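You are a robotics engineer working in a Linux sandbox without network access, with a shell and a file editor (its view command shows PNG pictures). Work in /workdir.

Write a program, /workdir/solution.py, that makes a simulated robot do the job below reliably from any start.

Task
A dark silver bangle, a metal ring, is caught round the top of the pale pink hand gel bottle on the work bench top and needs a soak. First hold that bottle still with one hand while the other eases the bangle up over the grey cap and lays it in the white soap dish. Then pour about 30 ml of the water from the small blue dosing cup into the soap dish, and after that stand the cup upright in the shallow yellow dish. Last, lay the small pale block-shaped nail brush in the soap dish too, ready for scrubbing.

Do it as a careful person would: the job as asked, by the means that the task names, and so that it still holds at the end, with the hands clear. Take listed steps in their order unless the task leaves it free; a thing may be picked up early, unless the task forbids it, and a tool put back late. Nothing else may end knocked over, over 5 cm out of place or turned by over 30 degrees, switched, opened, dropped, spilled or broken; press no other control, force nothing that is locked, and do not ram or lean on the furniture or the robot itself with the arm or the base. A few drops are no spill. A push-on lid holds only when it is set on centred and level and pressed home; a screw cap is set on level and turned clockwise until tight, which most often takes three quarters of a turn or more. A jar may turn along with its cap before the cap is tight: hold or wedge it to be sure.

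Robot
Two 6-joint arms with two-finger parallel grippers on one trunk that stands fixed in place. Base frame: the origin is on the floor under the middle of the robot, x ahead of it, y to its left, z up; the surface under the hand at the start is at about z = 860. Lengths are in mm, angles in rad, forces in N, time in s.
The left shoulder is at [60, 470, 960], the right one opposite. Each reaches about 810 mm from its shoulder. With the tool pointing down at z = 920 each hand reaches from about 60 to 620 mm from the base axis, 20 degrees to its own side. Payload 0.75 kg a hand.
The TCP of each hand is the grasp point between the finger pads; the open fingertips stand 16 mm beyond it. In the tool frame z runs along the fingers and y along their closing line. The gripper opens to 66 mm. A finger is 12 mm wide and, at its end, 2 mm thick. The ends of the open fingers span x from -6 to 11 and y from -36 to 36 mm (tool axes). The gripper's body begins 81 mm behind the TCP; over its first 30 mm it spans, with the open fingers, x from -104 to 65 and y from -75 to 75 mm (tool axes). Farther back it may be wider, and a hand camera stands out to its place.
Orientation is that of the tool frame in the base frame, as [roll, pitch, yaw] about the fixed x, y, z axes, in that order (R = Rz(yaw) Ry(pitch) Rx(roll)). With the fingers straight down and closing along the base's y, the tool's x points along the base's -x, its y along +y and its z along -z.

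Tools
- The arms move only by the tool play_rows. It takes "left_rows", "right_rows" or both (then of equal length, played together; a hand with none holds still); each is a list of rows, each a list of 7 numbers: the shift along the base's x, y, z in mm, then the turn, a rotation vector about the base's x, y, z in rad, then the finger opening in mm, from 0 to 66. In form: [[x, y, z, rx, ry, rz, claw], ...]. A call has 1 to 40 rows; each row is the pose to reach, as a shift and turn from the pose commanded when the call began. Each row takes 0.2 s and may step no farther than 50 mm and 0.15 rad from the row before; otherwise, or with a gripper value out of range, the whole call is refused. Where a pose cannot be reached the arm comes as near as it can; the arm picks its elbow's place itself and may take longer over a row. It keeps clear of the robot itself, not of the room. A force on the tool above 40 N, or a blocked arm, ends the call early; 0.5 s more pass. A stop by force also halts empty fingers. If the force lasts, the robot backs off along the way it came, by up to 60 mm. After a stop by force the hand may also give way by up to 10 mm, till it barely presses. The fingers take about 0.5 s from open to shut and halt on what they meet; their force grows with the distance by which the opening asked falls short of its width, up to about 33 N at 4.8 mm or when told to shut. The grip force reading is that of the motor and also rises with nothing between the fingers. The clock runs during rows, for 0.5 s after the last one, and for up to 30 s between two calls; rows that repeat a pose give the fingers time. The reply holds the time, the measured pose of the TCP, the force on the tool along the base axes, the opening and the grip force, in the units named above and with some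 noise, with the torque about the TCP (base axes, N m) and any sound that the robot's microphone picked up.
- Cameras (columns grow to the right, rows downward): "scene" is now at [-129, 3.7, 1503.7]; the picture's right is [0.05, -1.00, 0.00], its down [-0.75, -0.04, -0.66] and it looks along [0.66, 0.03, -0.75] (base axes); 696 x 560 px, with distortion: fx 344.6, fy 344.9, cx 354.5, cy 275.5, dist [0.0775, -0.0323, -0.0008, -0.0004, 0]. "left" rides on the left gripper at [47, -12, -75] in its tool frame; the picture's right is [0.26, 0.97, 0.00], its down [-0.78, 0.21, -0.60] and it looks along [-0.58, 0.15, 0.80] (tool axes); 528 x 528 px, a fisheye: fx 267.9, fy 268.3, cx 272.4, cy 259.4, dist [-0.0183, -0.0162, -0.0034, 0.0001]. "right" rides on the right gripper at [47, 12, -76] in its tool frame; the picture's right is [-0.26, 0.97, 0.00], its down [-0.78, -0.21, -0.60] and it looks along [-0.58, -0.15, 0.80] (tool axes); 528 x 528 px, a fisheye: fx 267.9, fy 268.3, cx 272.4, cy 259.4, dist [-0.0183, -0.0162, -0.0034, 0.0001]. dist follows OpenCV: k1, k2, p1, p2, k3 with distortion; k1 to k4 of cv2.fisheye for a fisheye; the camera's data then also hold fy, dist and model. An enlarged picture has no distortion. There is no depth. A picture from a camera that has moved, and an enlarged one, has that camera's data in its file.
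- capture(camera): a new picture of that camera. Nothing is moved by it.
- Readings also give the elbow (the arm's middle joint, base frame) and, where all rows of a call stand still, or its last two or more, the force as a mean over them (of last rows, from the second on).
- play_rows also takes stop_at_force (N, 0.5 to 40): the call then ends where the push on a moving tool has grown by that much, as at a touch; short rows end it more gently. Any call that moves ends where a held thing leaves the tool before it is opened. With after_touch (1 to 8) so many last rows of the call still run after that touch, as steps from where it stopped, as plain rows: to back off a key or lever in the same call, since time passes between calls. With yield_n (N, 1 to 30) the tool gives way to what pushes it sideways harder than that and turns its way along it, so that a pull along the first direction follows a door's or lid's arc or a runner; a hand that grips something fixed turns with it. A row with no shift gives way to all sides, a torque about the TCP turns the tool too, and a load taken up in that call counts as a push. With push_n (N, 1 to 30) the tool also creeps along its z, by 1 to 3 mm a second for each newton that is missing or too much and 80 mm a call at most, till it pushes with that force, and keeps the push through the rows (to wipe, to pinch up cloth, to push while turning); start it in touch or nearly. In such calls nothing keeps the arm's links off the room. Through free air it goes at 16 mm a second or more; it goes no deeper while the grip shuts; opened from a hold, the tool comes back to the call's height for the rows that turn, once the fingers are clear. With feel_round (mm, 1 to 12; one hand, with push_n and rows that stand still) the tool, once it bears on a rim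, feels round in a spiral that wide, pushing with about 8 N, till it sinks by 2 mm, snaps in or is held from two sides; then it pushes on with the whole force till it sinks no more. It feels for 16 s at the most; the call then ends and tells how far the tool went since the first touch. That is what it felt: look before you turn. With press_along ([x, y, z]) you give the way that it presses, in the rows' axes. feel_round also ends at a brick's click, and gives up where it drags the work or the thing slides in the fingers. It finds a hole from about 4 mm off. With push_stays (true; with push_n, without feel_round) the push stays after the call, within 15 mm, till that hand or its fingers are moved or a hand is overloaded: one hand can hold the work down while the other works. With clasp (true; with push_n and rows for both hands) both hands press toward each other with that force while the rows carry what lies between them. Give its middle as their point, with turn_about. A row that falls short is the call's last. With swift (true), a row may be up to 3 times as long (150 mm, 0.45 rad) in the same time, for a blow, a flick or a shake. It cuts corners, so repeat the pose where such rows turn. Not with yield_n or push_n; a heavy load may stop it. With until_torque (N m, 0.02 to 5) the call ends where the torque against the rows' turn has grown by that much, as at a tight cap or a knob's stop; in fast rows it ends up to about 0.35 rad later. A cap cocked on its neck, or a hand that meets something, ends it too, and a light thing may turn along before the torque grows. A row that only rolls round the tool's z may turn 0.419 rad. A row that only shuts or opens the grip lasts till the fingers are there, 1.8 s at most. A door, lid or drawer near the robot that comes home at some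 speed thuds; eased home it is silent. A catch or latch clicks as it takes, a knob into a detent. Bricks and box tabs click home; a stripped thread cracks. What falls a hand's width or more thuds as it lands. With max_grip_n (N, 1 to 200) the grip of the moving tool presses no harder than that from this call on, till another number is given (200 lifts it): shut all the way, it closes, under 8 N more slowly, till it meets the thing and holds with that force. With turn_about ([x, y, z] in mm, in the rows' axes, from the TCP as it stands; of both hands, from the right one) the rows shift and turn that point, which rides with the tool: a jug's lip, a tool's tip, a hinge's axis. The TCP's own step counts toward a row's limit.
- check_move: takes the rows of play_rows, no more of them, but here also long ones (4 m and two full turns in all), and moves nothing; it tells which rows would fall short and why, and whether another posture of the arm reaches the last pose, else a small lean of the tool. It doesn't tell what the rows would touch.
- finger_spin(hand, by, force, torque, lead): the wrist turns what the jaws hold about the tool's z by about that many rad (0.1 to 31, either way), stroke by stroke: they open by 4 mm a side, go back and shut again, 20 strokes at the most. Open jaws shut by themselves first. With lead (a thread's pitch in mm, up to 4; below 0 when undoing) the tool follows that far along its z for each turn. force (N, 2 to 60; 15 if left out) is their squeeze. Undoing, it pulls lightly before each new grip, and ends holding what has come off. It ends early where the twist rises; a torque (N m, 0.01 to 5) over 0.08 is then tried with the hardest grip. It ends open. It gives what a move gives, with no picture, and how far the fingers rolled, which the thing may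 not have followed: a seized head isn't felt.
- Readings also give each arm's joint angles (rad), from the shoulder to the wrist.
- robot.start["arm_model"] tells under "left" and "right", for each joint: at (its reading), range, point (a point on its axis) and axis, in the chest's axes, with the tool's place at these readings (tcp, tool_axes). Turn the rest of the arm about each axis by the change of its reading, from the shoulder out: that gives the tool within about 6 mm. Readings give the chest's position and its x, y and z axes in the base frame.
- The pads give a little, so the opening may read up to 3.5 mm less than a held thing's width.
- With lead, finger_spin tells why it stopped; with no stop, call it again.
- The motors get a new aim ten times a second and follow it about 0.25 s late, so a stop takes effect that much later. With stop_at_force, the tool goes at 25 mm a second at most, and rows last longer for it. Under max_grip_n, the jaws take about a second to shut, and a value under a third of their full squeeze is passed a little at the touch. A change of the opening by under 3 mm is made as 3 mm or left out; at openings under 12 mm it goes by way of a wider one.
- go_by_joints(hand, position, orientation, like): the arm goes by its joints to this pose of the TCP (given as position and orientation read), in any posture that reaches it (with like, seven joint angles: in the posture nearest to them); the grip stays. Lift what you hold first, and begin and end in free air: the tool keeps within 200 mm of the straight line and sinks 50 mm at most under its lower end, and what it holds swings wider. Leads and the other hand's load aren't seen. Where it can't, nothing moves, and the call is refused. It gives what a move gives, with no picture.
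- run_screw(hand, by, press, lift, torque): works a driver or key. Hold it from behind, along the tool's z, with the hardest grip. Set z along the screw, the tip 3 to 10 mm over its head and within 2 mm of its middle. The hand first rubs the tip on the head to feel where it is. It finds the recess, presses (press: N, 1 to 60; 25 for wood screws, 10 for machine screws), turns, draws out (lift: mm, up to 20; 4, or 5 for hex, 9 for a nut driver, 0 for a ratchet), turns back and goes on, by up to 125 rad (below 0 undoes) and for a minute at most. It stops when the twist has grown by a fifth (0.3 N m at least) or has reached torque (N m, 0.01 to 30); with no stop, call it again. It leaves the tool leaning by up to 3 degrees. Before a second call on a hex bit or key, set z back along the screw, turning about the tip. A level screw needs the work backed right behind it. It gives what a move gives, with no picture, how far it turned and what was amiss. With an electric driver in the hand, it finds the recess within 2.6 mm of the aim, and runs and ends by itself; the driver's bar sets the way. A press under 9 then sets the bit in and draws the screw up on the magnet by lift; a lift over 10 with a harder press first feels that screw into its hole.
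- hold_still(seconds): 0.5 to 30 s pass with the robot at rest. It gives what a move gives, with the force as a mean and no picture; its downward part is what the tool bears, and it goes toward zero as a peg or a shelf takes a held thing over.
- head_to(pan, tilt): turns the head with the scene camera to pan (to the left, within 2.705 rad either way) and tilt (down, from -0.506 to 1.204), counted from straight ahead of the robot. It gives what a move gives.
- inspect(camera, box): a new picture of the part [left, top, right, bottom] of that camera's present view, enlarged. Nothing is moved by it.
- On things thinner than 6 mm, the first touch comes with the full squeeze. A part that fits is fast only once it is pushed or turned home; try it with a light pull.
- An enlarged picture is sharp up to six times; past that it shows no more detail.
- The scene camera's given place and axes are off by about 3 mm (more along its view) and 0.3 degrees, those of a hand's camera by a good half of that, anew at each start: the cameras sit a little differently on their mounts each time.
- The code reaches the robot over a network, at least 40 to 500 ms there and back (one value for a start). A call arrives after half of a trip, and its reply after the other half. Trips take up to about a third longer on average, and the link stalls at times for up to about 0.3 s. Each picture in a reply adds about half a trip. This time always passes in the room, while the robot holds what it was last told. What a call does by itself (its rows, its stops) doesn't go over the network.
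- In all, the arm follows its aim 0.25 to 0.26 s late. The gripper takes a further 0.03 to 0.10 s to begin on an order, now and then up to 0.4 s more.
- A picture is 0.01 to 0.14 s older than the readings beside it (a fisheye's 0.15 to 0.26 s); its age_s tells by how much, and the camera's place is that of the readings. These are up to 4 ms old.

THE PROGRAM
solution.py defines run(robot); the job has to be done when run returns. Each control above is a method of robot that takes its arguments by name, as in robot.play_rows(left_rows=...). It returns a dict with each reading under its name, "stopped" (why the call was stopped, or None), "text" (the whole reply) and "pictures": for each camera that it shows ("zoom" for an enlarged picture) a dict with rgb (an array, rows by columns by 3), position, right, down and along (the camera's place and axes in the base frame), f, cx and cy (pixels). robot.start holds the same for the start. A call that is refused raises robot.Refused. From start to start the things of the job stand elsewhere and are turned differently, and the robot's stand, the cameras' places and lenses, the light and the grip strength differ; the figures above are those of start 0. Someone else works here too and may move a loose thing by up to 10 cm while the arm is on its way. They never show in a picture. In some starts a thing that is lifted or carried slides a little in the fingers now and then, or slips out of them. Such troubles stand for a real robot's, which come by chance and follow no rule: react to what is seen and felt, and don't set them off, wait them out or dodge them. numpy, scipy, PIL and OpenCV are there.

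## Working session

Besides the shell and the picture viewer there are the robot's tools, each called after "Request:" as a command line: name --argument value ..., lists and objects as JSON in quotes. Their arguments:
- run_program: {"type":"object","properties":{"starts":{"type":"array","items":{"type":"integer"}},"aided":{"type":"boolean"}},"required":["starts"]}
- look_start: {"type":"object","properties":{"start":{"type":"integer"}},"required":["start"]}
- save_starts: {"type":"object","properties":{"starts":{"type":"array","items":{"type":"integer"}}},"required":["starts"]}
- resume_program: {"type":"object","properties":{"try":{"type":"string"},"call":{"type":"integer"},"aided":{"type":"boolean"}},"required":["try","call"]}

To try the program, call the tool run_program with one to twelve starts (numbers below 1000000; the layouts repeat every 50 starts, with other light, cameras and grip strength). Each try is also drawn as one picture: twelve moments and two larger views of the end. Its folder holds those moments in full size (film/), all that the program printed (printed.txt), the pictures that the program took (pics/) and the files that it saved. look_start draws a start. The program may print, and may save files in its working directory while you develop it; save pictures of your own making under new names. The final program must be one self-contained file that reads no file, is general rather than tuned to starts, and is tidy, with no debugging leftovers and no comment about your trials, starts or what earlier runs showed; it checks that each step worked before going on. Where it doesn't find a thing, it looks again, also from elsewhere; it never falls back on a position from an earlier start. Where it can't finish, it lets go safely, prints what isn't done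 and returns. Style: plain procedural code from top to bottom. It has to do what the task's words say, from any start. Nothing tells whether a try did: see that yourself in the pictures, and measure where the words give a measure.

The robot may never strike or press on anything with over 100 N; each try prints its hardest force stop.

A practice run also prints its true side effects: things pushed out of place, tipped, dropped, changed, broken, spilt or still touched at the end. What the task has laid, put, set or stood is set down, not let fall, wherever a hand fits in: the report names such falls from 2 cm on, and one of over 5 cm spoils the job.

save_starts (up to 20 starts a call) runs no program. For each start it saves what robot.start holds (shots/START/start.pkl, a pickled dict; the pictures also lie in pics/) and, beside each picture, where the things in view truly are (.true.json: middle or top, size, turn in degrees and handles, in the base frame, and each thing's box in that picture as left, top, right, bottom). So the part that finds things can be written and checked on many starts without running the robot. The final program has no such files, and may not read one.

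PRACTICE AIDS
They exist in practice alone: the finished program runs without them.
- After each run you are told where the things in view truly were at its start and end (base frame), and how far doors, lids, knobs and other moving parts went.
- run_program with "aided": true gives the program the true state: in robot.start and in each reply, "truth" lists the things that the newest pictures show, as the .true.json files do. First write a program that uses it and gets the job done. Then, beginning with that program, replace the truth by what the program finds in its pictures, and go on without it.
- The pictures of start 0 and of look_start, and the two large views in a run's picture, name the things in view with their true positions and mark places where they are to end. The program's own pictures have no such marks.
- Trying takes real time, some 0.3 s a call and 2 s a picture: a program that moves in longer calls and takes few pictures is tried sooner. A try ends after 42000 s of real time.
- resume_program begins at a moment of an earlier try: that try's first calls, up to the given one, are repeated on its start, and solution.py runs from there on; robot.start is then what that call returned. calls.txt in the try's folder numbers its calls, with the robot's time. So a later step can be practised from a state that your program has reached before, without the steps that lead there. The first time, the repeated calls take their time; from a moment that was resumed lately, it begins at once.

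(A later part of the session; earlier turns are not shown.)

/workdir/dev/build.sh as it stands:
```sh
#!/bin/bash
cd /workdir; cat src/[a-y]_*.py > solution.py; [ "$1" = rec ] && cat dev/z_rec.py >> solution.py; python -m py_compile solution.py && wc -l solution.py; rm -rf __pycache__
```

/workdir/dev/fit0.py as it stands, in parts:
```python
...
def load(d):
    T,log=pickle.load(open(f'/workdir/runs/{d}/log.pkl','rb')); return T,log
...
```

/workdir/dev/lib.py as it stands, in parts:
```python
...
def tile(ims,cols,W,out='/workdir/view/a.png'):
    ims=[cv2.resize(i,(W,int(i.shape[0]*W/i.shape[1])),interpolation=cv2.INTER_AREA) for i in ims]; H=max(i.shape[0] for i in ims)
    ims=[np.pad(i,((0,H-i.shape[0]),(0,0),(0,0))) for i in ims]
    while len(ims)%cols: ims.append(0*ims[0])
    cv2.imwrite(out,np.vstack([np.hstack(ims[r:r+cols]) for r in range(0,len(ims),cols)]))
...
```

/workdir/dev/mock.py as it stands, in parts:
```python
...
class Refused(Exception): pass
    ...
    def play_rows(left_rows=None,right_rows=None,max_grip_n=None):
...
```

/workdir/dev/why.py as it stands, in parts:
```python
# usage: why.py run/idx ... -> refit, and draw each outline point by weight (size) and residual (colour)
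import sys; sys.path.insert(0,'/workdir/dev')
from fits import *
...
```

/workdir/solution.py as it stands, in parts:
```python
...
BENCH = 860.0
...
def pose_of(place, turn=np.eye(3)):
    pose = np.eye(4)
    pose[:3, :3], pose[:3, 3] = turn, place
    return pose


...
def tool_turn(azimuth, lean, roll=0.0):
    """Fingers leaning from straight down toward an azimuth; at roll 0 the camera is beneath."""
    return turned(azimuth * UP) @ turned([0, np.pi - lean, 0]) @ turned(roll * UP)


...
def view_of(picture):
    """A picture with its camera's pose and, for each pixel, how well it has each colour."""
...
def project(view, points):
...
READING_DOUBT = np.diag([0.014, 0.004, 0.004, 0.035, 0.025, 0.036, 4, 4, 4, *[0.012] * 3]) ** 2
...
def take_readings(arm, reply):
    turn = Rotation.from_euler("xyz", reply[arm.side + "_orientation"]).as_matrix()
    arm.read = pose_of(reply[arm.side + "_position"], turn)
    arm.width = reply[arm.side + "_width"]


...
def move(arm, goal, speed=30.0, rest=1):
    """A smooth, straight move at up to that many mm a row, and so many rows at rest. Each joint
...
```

View /workdir/view/a.png

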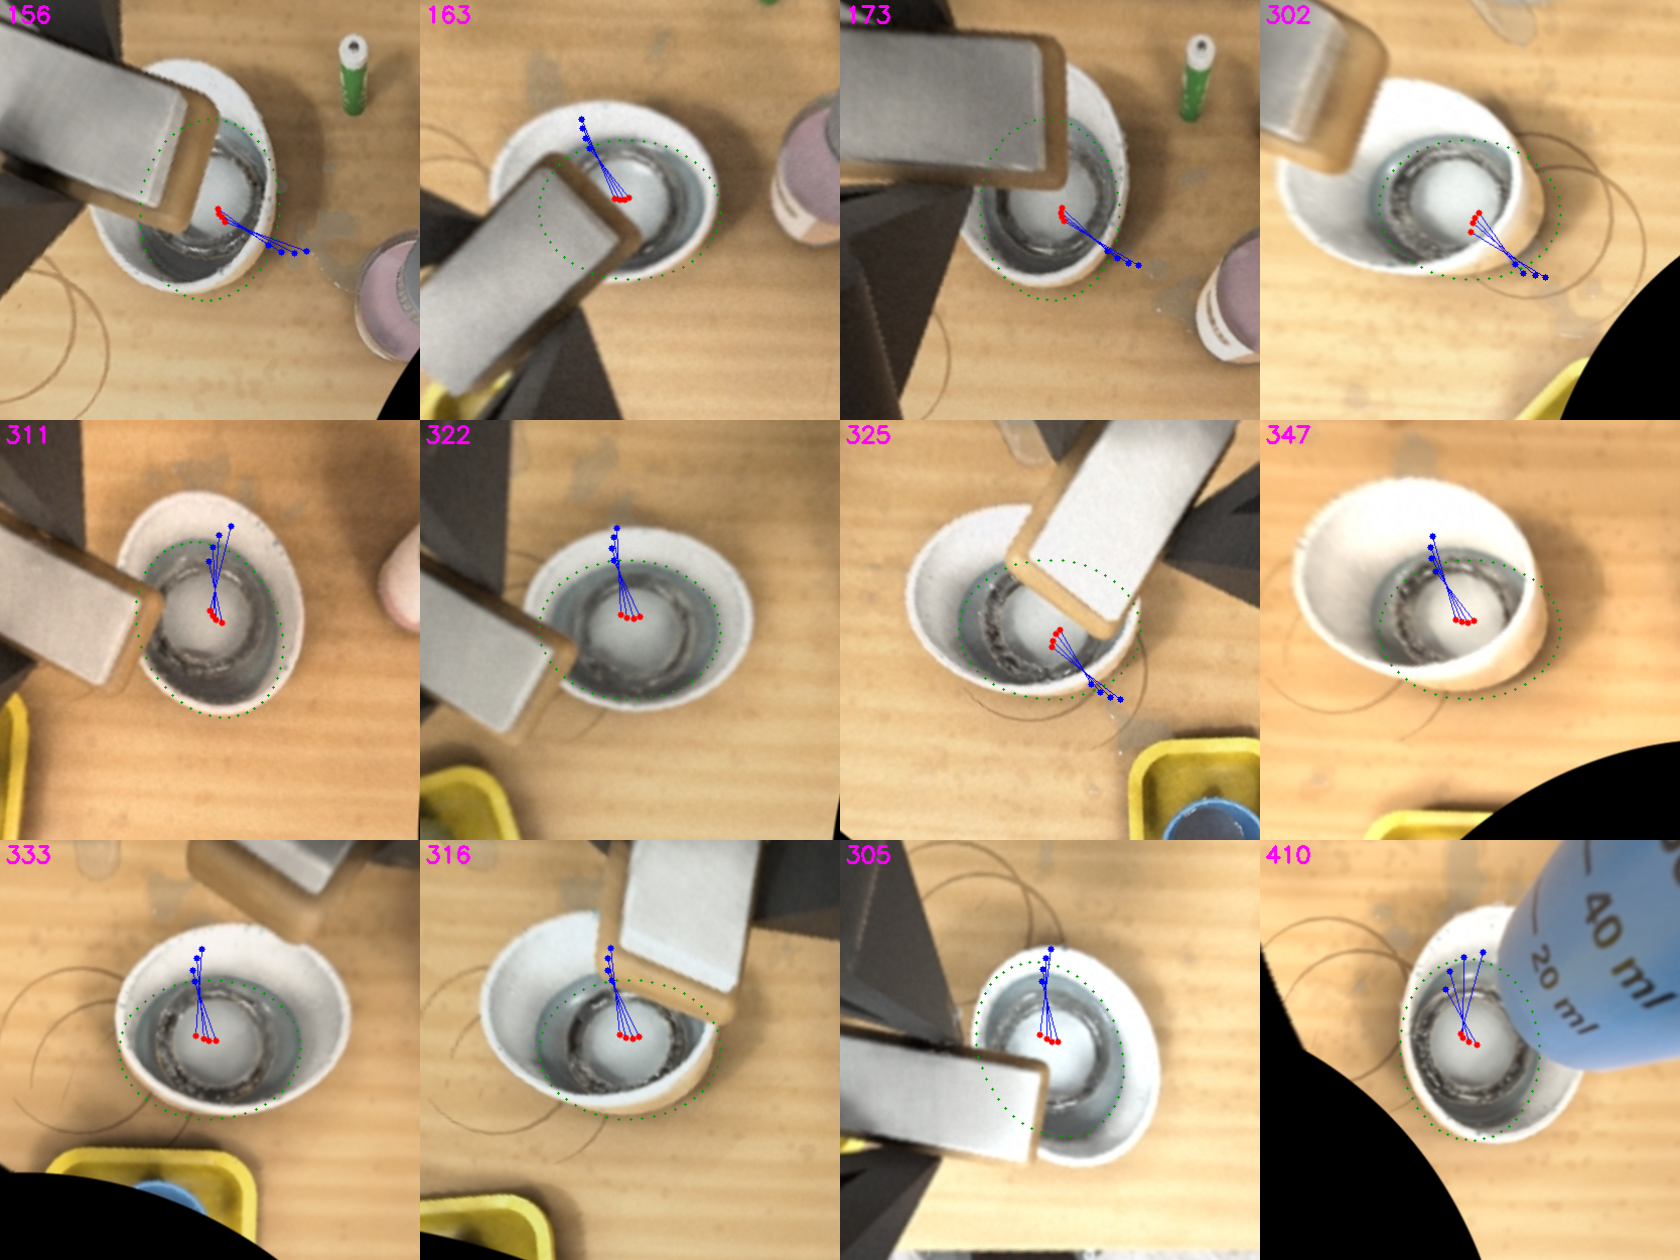

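```bash
cd /workdir; export OMP_NUM_THREADS=1 OPENBLAS_NUM_THREADS=1
python - <<'E'
import pickle
R=pickle.load(open('runs/021_start410/rec.pkl','rb'))
for t,c,tr in R['truth']:
    if c in (52,77,90,104,147,165):
        for x in tr:
            if x['name'] in('dosing cup','soap dish'): print(c,{k:v for k,v in x.items() if k not in('box','handles')})
E
grep -n "pour_water/pour" runs/020_start333/log.txt | cut -c1-150; grep -n "pour_water/pour" runs/020_start325/log.txt | cut -c1-150; grep THINGS runs/020_start325/log.txt | sed -n 3p; grep THINGS runs/020_start333/log.txt | sed -n 3p
```

```text
52 {'name': 'soap dish', 'top': [461.0, 65.0, 865.0], 'size': [70.0, 50.0], 'yaw': -2.0}
52 {'name': 'dosing cup', 'centre': [509.0, 310.0, 888.0], 'size': [52.0, 51.0, 55.0], 'yaw': 44.0, 'tilt': 0, 'foot_top_z': [860.0, 915.0]}
52 {'name': 'soap dish', 'centre': [461.0, 65.0, 883.0], 'size': [116.0, 90.0, 47.0], 'yaw': -2.0, 'tilt': 0, 'foot_top_z': [860.0, 907.0]}
77 {'name': 'soap dish', 'top': [461.0, 65.0, 865.0], 'size': [70.0, 50.0], 'yaw': -2.0}
77 {'name': 'dosing cup', 'centre': [289.0, 162.0, 1048.0], 'size': [52.0, 51.0, 55.0], 'yaw': -4.0, 'tilt': 19, 'foot_top_z': [1012.0, 1084.0]}
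77 {'name': 'soap dish', 'centre': [461.0, 65.0, 883.0], 'size': [116.0, 90.0, 47.0], 'yaw': -2.0, 'tilt': 0, 'foot_top_z': [860.0, 907.0]}
90 {'name': 'soap dish', 'top': [461.0, 65.0, 865.0], 'size': [70.0, 50.0], 'yaw': -2.0}
90 {'name': 'dosing cup', 'centre': [287.0, 170.0, 1054.0], 'size': [52.0, 51.0, 55.0], 'yaw': -6.0, 'tilt': 22, 'foot_top_z': [1016.0, 1092.0]}
90 {'name': 'soap dish', 'centre': [461.0, 65.0, 883.0], 'size': [116.0, 90.0, 47.0], 'yaw': -2.0, 'tilt': 0, 'foot_top_z': [860.0, 907.0]}
104 {'name': 'soap dish', 'top': [461.0, 65.0, 865.0], 'size': [70.0, 50.0], 'yaw': -2.0}
104 {'name': 'dosing cup', 'centre': [287.0, 172.0, 1057.0], 'size': [52.0, 51.0, 55.0], 'yaw': -10.0, 'tilt': 20, 'foot_top_z': [1020.0, 1095.0]}
104 {'name': 'soap dish', 'centre': [461.0, 65.0, 883.0], 'size': [116.0, 90.0, 47.0], 'yaw': -2.0, 'tilt': 0, 'foot_top_z': [860.0, 907.0]}
147 {'name': 'soap dish', 'top': [461.0, 65.0, 865.0], 'size': [70.0, 50.0], 'yaw': -2.0}
147 {'name': 'dosing cup', 'centre': [288.0, 178.0, 1148.0], 'size': [52.0, 51.0, 55.0], 'yaw': -9.0, 'tilt': 23, 'foot_top_z': [1109.0, 1187.0]}
147 {'name': 'soap dish', 'centre': [461.0, 65.0, 883.0], 'size': [116.0, 90.0, 47.0], 'yaw': -2.0, 'tilt': 0, 'foot_top_z': [860.0, 907.0]}
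165 {'name': 'soap dish', 'top': [461.0, 65.0, 865.0], 'size': [70.0, 50.0], 'yaw': -2.0}
165 {'name': 'dosing cup', 'centre': [289.0, 182.0, 1076.0], 'size': [52.0, 51.0, 55.0], 'yaw': -7.0, 'tilt': 3, 'foot_top_z': [1046.0, 1105.0]}
165 {'name': 'soap dish', 'centre': [461.0, 65.0, 883.0], 'size': [116.0, 90.0, 47.0], 'yaw': -2.0, 'tilt': 0, 'foot_top_z': [860.0, 907.0]}
105:136.0 #62 plan pour_water/pour/pouring l cost 1.2 az -60 lean 44 reach 495
106:136.0 #62 plan pour_water/pour/rise l cost 0.0 az -64 lean 51 reach 353
107:139.9 #63 move pour_water/pour/rise l to [355.  184.7 200. ] miss(tool) [1.  0.7 3.1] 0.4deg w 47.1 F [ -0.3  -1.4 -10.1]
108:139.9 #63 plan pour_water/pour/lookout l cost 0.5 az -60 lean 44 reach 495
109:143.0 #64 move pour_water/pour/travel l to [440.1  74.6 200. ] miss(tool) [4.6 2.5 5.6] 0.7deg w 47.1 F [-12.6  11.9  -7.1]
110:143.0 #65 HOLD 40 pour_water/pour/look cup matches 0.77>0.79 kept w 47.1
111:143.0 #65 FIT 41 pour_water/pour/look soap dish match 0.93 d [-3.4  0.8  3. ] rot [1.7 0.3 1.9] search 24
113:147.8 #66 move pour_water/pour l to [472.7  24.3 102. ] miss(tool) [4.3 0.3 0.8] 0.4deg w 47.1 F [-12.   12.3  -0.2]
114:147.8 #67 HOLD 42 pour_water/pour/look cup matches 0.73>0.76 kept w 47.1
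115:147.8 #67 FIT 43 pour_water/pour/look soap dish match 0.94 d [-0.4  0.1 -2.6] rot [ 0.6 -0.2  1.7] search 20
117:147.8 #67 plan pour_water/pour/pouring l cost 0.0 az -60 lean 44 reach 495
118:154.0 #68 move pour_water/pour l to [471.8  26.1 100.8] miss(tool) [-4.2  0.   0.9] 2.0deg w 47.1 F [-13.5  11.4  -2.6]
119:158.7 #69 move pour_water/pour l to [471.2  24.1 101.5] miss(tool) [ 1.1 -0.8 -0.2] 1.0deg w 47.1 F [ 11.8 -12.9  -3.4]
120:165.3 #70 move pour_water/pour l to [471.8  26.1 100.8] miss(tool) [ 2.7  1.  -1.4] 0.8deg w 47.1 F [ 11.7 -10.3  -2.8]
121:165.3 #70 move pour_water/pour l to [471.8  26.1 100.8] miss(tool) [ 2.7  1.  -1.4] 0.8deg w 47.1 F [ 11.7 -10.3  -2.8]
122:170.7 #71 move pour_water/pour l to [471.8  26.1 100.8] miss(tool) [-0.5 -0.9 -4. ] 2.9deg w 47.1 F [-6.2  6.5 -6.2]
104:126.5 #62 plan pour_water/pour/pouring l cost 1.1 az -68 lean 45 reach 400
105:126.5 #62 plan pour_water/pour/rise l cost 0.0 az -71 lean 51 reach 331
106:130.6 #63 move pour_water/pour/rise l to [331.  230.3 200. ] miss(tool) [0.9 4.5 1.6] 0.2deg w 47.7 F [  1.8  -2.9 -10.9]
107:130.6 #63 plan pour_water/pour/lookout l cost 0.8 az -68 lean 45 reach 400
108:133.3 #64 move pour_water/pour/travel l to [348.9 126.7 200. ] miss(tool) [ 1.  -0.8  1.5] 0.3deg w 47.7 F [-8.5 11.  -4.2]
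109:133.3 #65 HOLD 40 pour_water/pour/look cup matches 0.84>0.83 kept w 47.7
110:133.3 #65 FIT 41 pour_water/pour/look soap dish match 0.93 d [-0.5 -3.   3.6] rot [ 0.5 -2.2 -0.5] search 24
112:137.8 #66 move pour_water/pour l to [374.9  72.6 102.8] miss(tool) [3.1 0.5 0.3] 0.3deg w 47.7 F [-10.6  10.6   1. ]
113:137.8 #67 HOLD 42 pour_water/pour/look cup matches 0.77>0.78 kept w 47.7
114:137.8 #67 FIT 43 pour_water/pour/look soap dish match 0.86 d [-0.2 -1.  -1.6] rot [ 0.3 -2.9  0.3] search 20
116:137.8 #67 plan pour_water/pour/pouring l cost 0.1 az -68 lean 45 reach 400
117:143.4 #68 move pour_water/pour l to [374.5  75.1 102.5] miss(tool) [-0.8  0.8  1.8] 1.1deg w 47.7 F [-6.3  6.4  1.2]
118:147.9 #69 move pour_water/pour l to [375.3  74.8 101.9] miss(tool) [-1.   3.3  0.8] 1.6deg w 47.5 F [ 0.1 -0.4 -3.5]
119:154.1 #70 move pour_water/pour l to [374.5  75.1 102.5] miss(tool) [ 0.1 -2.  -0.9] 1.4deg w 47.3 F [10.1 -9.3 -4.4]
120:154.1 #70 move pour_water/pour l to [374.5  75.1 102.5] miss(tool) [ 0.1 -2.  -0.9] 1.4deg w 47.3 F [10.1 -9.3 -4.4]
121:159.2 #71 move pour_water/pour l to [374.5  75.1 102.5] miss(tool) [-0.7 -0.7 -1.2] 2.5deg w 47.3 F [-11.5  10.5  -2.3]
 99.3 #51 THINGS {'bottle': [394, -143, 0], 'soap dish': [399, 95, 0], 'cup': [331, 231, 0], 'yellow dish': [273, -1, 0], 'brush': [247, -156, 0], 'bangle': [399, 95, 12]}
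106.7 #51 THINGS {'bottle': [440, -150, 0], 'soap dish': [439, 20, 0], 'cup': [355, 185, 0], 'yellow dish': [332, 61, 0], 'brush': [299, -73, 0], 'bangle': [439, 20, 12]}
```

```bash
cd /workdir; export OMP_NUM_THREADS=1 OPENBLAS_NUM_THREADS=1; cat > dev/z_watch.py <<'E'


# ======================= development: watch a pour from the right hand
def run(robot):
    r = robot.play_rows(right_rows=[[0, 0, 0, 0, 0, 0, 66]])
    def arm_of(side, claw):
        arm = SimpleNamespace(robot=robot, side=side, claw=claw, error=np.zeros(12), doubt=READING_DOUBT, slack=np.zeros(6), load=None, hold=None)
        take_readings(arm, r); return arm
    left, right = arm_of('left', 0), arm_of('right', 66)
    move(right, pose_of([375, -60, BENCH + 230], tool_turn(0.85, 1.3)), 45, 0)
    move(right, pose_of([385, -55, BENCH + 135], tool_turn(0.85, 1.5)), 30, 2)
    v = view_of(robot.capture(camera='right')['pictures']['right'])
    c = project(v, [450, 20, BENCH + 65])[0]
    box = [int(x) for x in np.clip([*(c - 75), *(c + 75)], 0, 527)]
    robot.inspect(camera='right', box=box)
    axis = left.read[:3, 2]
    for total, n in ((0.30, 4), (0.20, 3), (0.20, 3), (0.15, 2)):
        robot.play_rows(left_rows=[[0, 0, 0, *map(float, axis * total * (k + 1) / n), 0] for k in range(n)])
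        robot.inspect(camera='right', box=box)
        robot.hold_still(seconds=0.5)
        robot.inspect(camera='right', box=box)
    robot.hold_still(seconds=2)
    robot.inspect(camera='right', box=box)
    robot.capture(camera='right')
E
dev/build.sh; cat dev/z_watch.py >> solution.py
```

```text
1513 solution.py
```

Request:
resume_program --try "020_start333" --call 68

```text
start 333: the program ran to its end; ended at 178 s after 24 calls; force stops 0; side effects: dosecup tipped; dosecup is still touched; picture: runs/022_start333/film.png
truly, at the start (base frame, mm): hand gel bottle middle [440.0, -150.0, 926.0], turned 90.0 degrees; silver bangle middle [440.0, -150.0, 955.0], turned 90.0 degrees; soap dish top [440.0, 20.0, 865.0], turned 90.0 degrees; dosing cup middle [358.0, 185.0, 888.0], turned 70.0 degrees; soap dish middle [440.0, 20.0, 883.0], turned 90.0 degrees; coin dish top [333.0, 61.0, 863.0], turned -92.0 degrees; nail brush middle [301.0, -73.0, 866.0], turned 142.0 degrees; hand gel bottle cap middle [440.0, -150.0, 988.0], turned 90.0 degrees; coin dish middle [333.0, 61.0, 870.0], turned -92.0 degrees; rechargeable battery middle [570.0, -120.0, 885.0], turned 90.0 degrees; measuring jug middle [600.0, 100.0, 932.0], turned -170.0 degrees; rechargeable battery middle [550.0, -270.0, 885.0], turned 90.0 degrees; rechargeable battery middle [570.0, -220.0, 885.0], turned 90.0 degrees; folded glasses middle [560.0, 290.0, 881.0], turned -98.0 degrees; rechargeable battery middle [570.0, -320.0, 885.0], turned 90.0 degrees
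truly, at the end (base frame, mm): hand gel bottle middle [444.0, -150.0, 927.0], turned 89.0 degrees; soap dish top [440.0, 20.0, 865.0], turned 90.0 degrees; dosing cup middle [480.0, 21.0, 960.0], turned 5.0 degrees; soap dish middle [440.0, 20.0, 883.0], turned 90.0 degrees; coin dish top [333.0, 61.0, 863.0], turned -92.0 degrees; nail brush middle [301.0, -73.0, 866.0], turned 142.0 degrees; hand gel bottle cap middle [444.0, -150.0, 989.0], turned 89.0 degrees; measuring jug middle [600.0, 100.0, 932.0], turned -170.0 degrees; coin dish middle [333.0, 61.0, 870.0], turned -92.0 degrees; rechargeable battery middle [570.0, -120.0, 885.0], turned 90.0 degrees; comb middle [660.0, -100.0, 862.0], turned -92.0 degrees; rechargeable battery middle [570.0, -220.0, 885.0], turned 90.0 degrees; gum shield middle [663.0, 206.0, 867.0], turned 110.0 degrees; toothbrush middle [725.0, -61.0, 868.0], turned -180.0 degrees; rechargeable battery middle [550.0, -270.0, 885.0], turned 90.0 degrees; folded glasses middle [560.0, 290.0, 881.0], turned -98.0 degrees
truly, parts that move: alarm test button slides from 0 (shut) to 3 (open) mm: -0 at the start, -0 to -0 on the way, -0 at the end; alarm battery cover turns from 0 (shut) to 165 (open) degrees: 165 at the start, 165 to 165 on the way, 165 at the end; tester probe arm turns from 0 (shut) to 105 (open) degrees: 100 at the start, 100 to 100 on the way, 100 at the end; dental drawer slides from 0 (shut) to 350 (open) mm: 0 at the start, 0 to 0 on the way, 0 at the end; ultrasonic start button slides from 0 (shut) to 3 (open) mm: -0 at the start, -0 to -0 on the way, -0 at the end
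```

```bash
cd /workdir; export OMP_NUM_THREADS=1 OPENBLAS_NUM_THREADS=1; ls runs/022_start333/pics | grep png | tail -16; python - <<'E'
import sys; sys.path.insert(0,'/workdir/dev')
from lib import *
fs=sorted(glob.glob('/workdir/runs/022_start333/pics/*_zoom.png'))[-10:]
fs+=sorted(glob.glob('/workdir/runs/022_start333/pics/*_right.png'))[-2:]
ims=[]
for f in fs:
    im=cv2.imread(f); cv2.putText(im,f.split('/')[-1],(5,22),0,.75,(255,0,255),2); ims.append(im)
tile(ims,4,430)
E
```

```text
096_right.png
097_zoom.png
100_zoom.png
102_zoom.png
104_zoom.png
106_zoom.png
108_zoom.png
110_zoom.png
113_zoom.png
115_zoom.png
117_zoom.png
118_right.png
```

View /workdir/view/a.png

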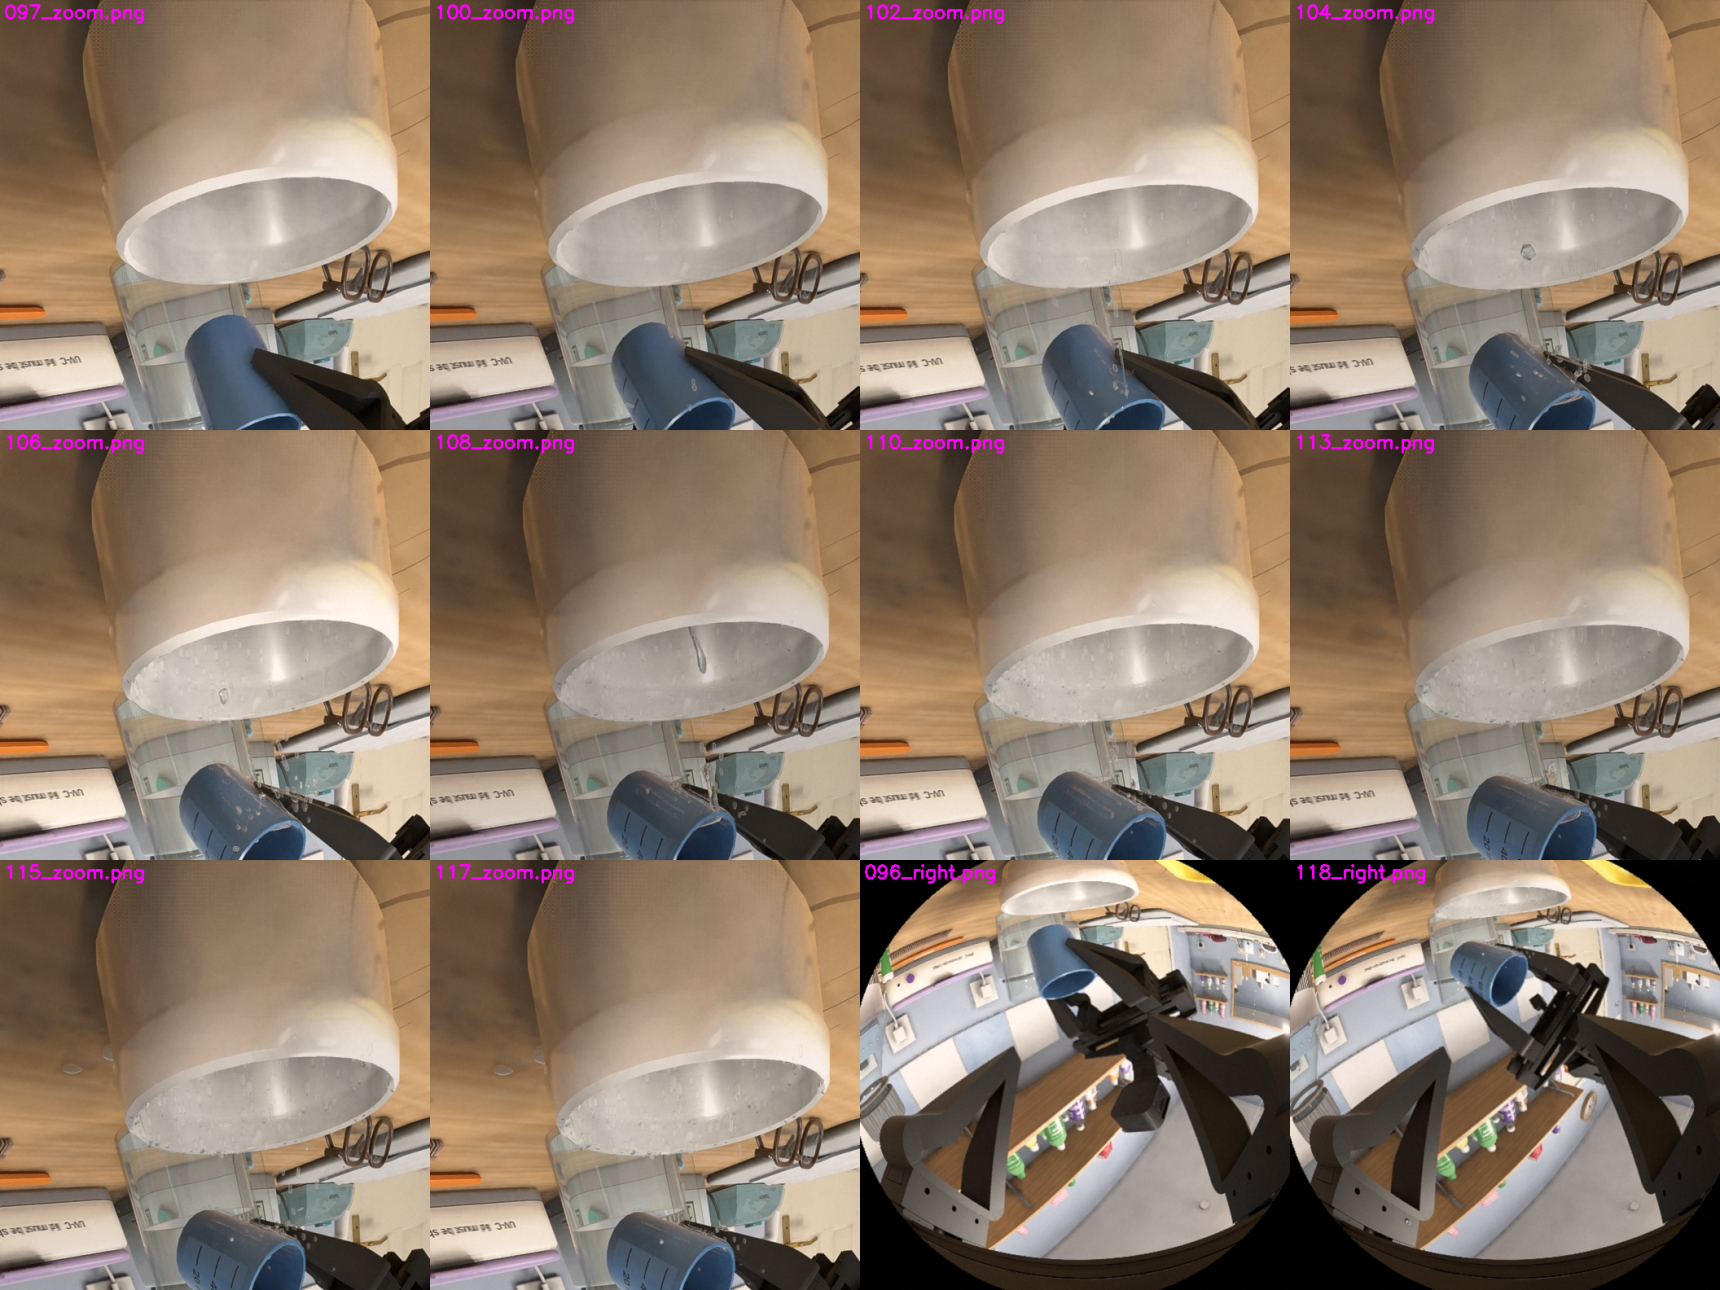

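```bash
cd /workdir; export OMP_NUM_THREADS=1 OPENBLAS_NUM_THREADS=1; python - <<'E'
import sys; sys.path.insert(0,'/workdir/dev')
from lib import *
ims=[]
for n in ('102','104','106','108','110','115'):
    im=cv2.imread(f'/workdir/runs/022_start333/pics/{n}_zoom.png')[::-1,::-1]; h=im.shape[0]
    im=np.ascontiguousarray(im[:int(h*.62),:int(h*.85)]); im=np.clip((im.astype(float)-40)*1.35,0,255).astype(np.uint8)
    cv2.putText(im,n,(5,22),0,.75,(255,0,255),2); ims.append(im)
print(im.shape)
tile(ims,3,580)
E
```

```text
(327, 448, 3)
```

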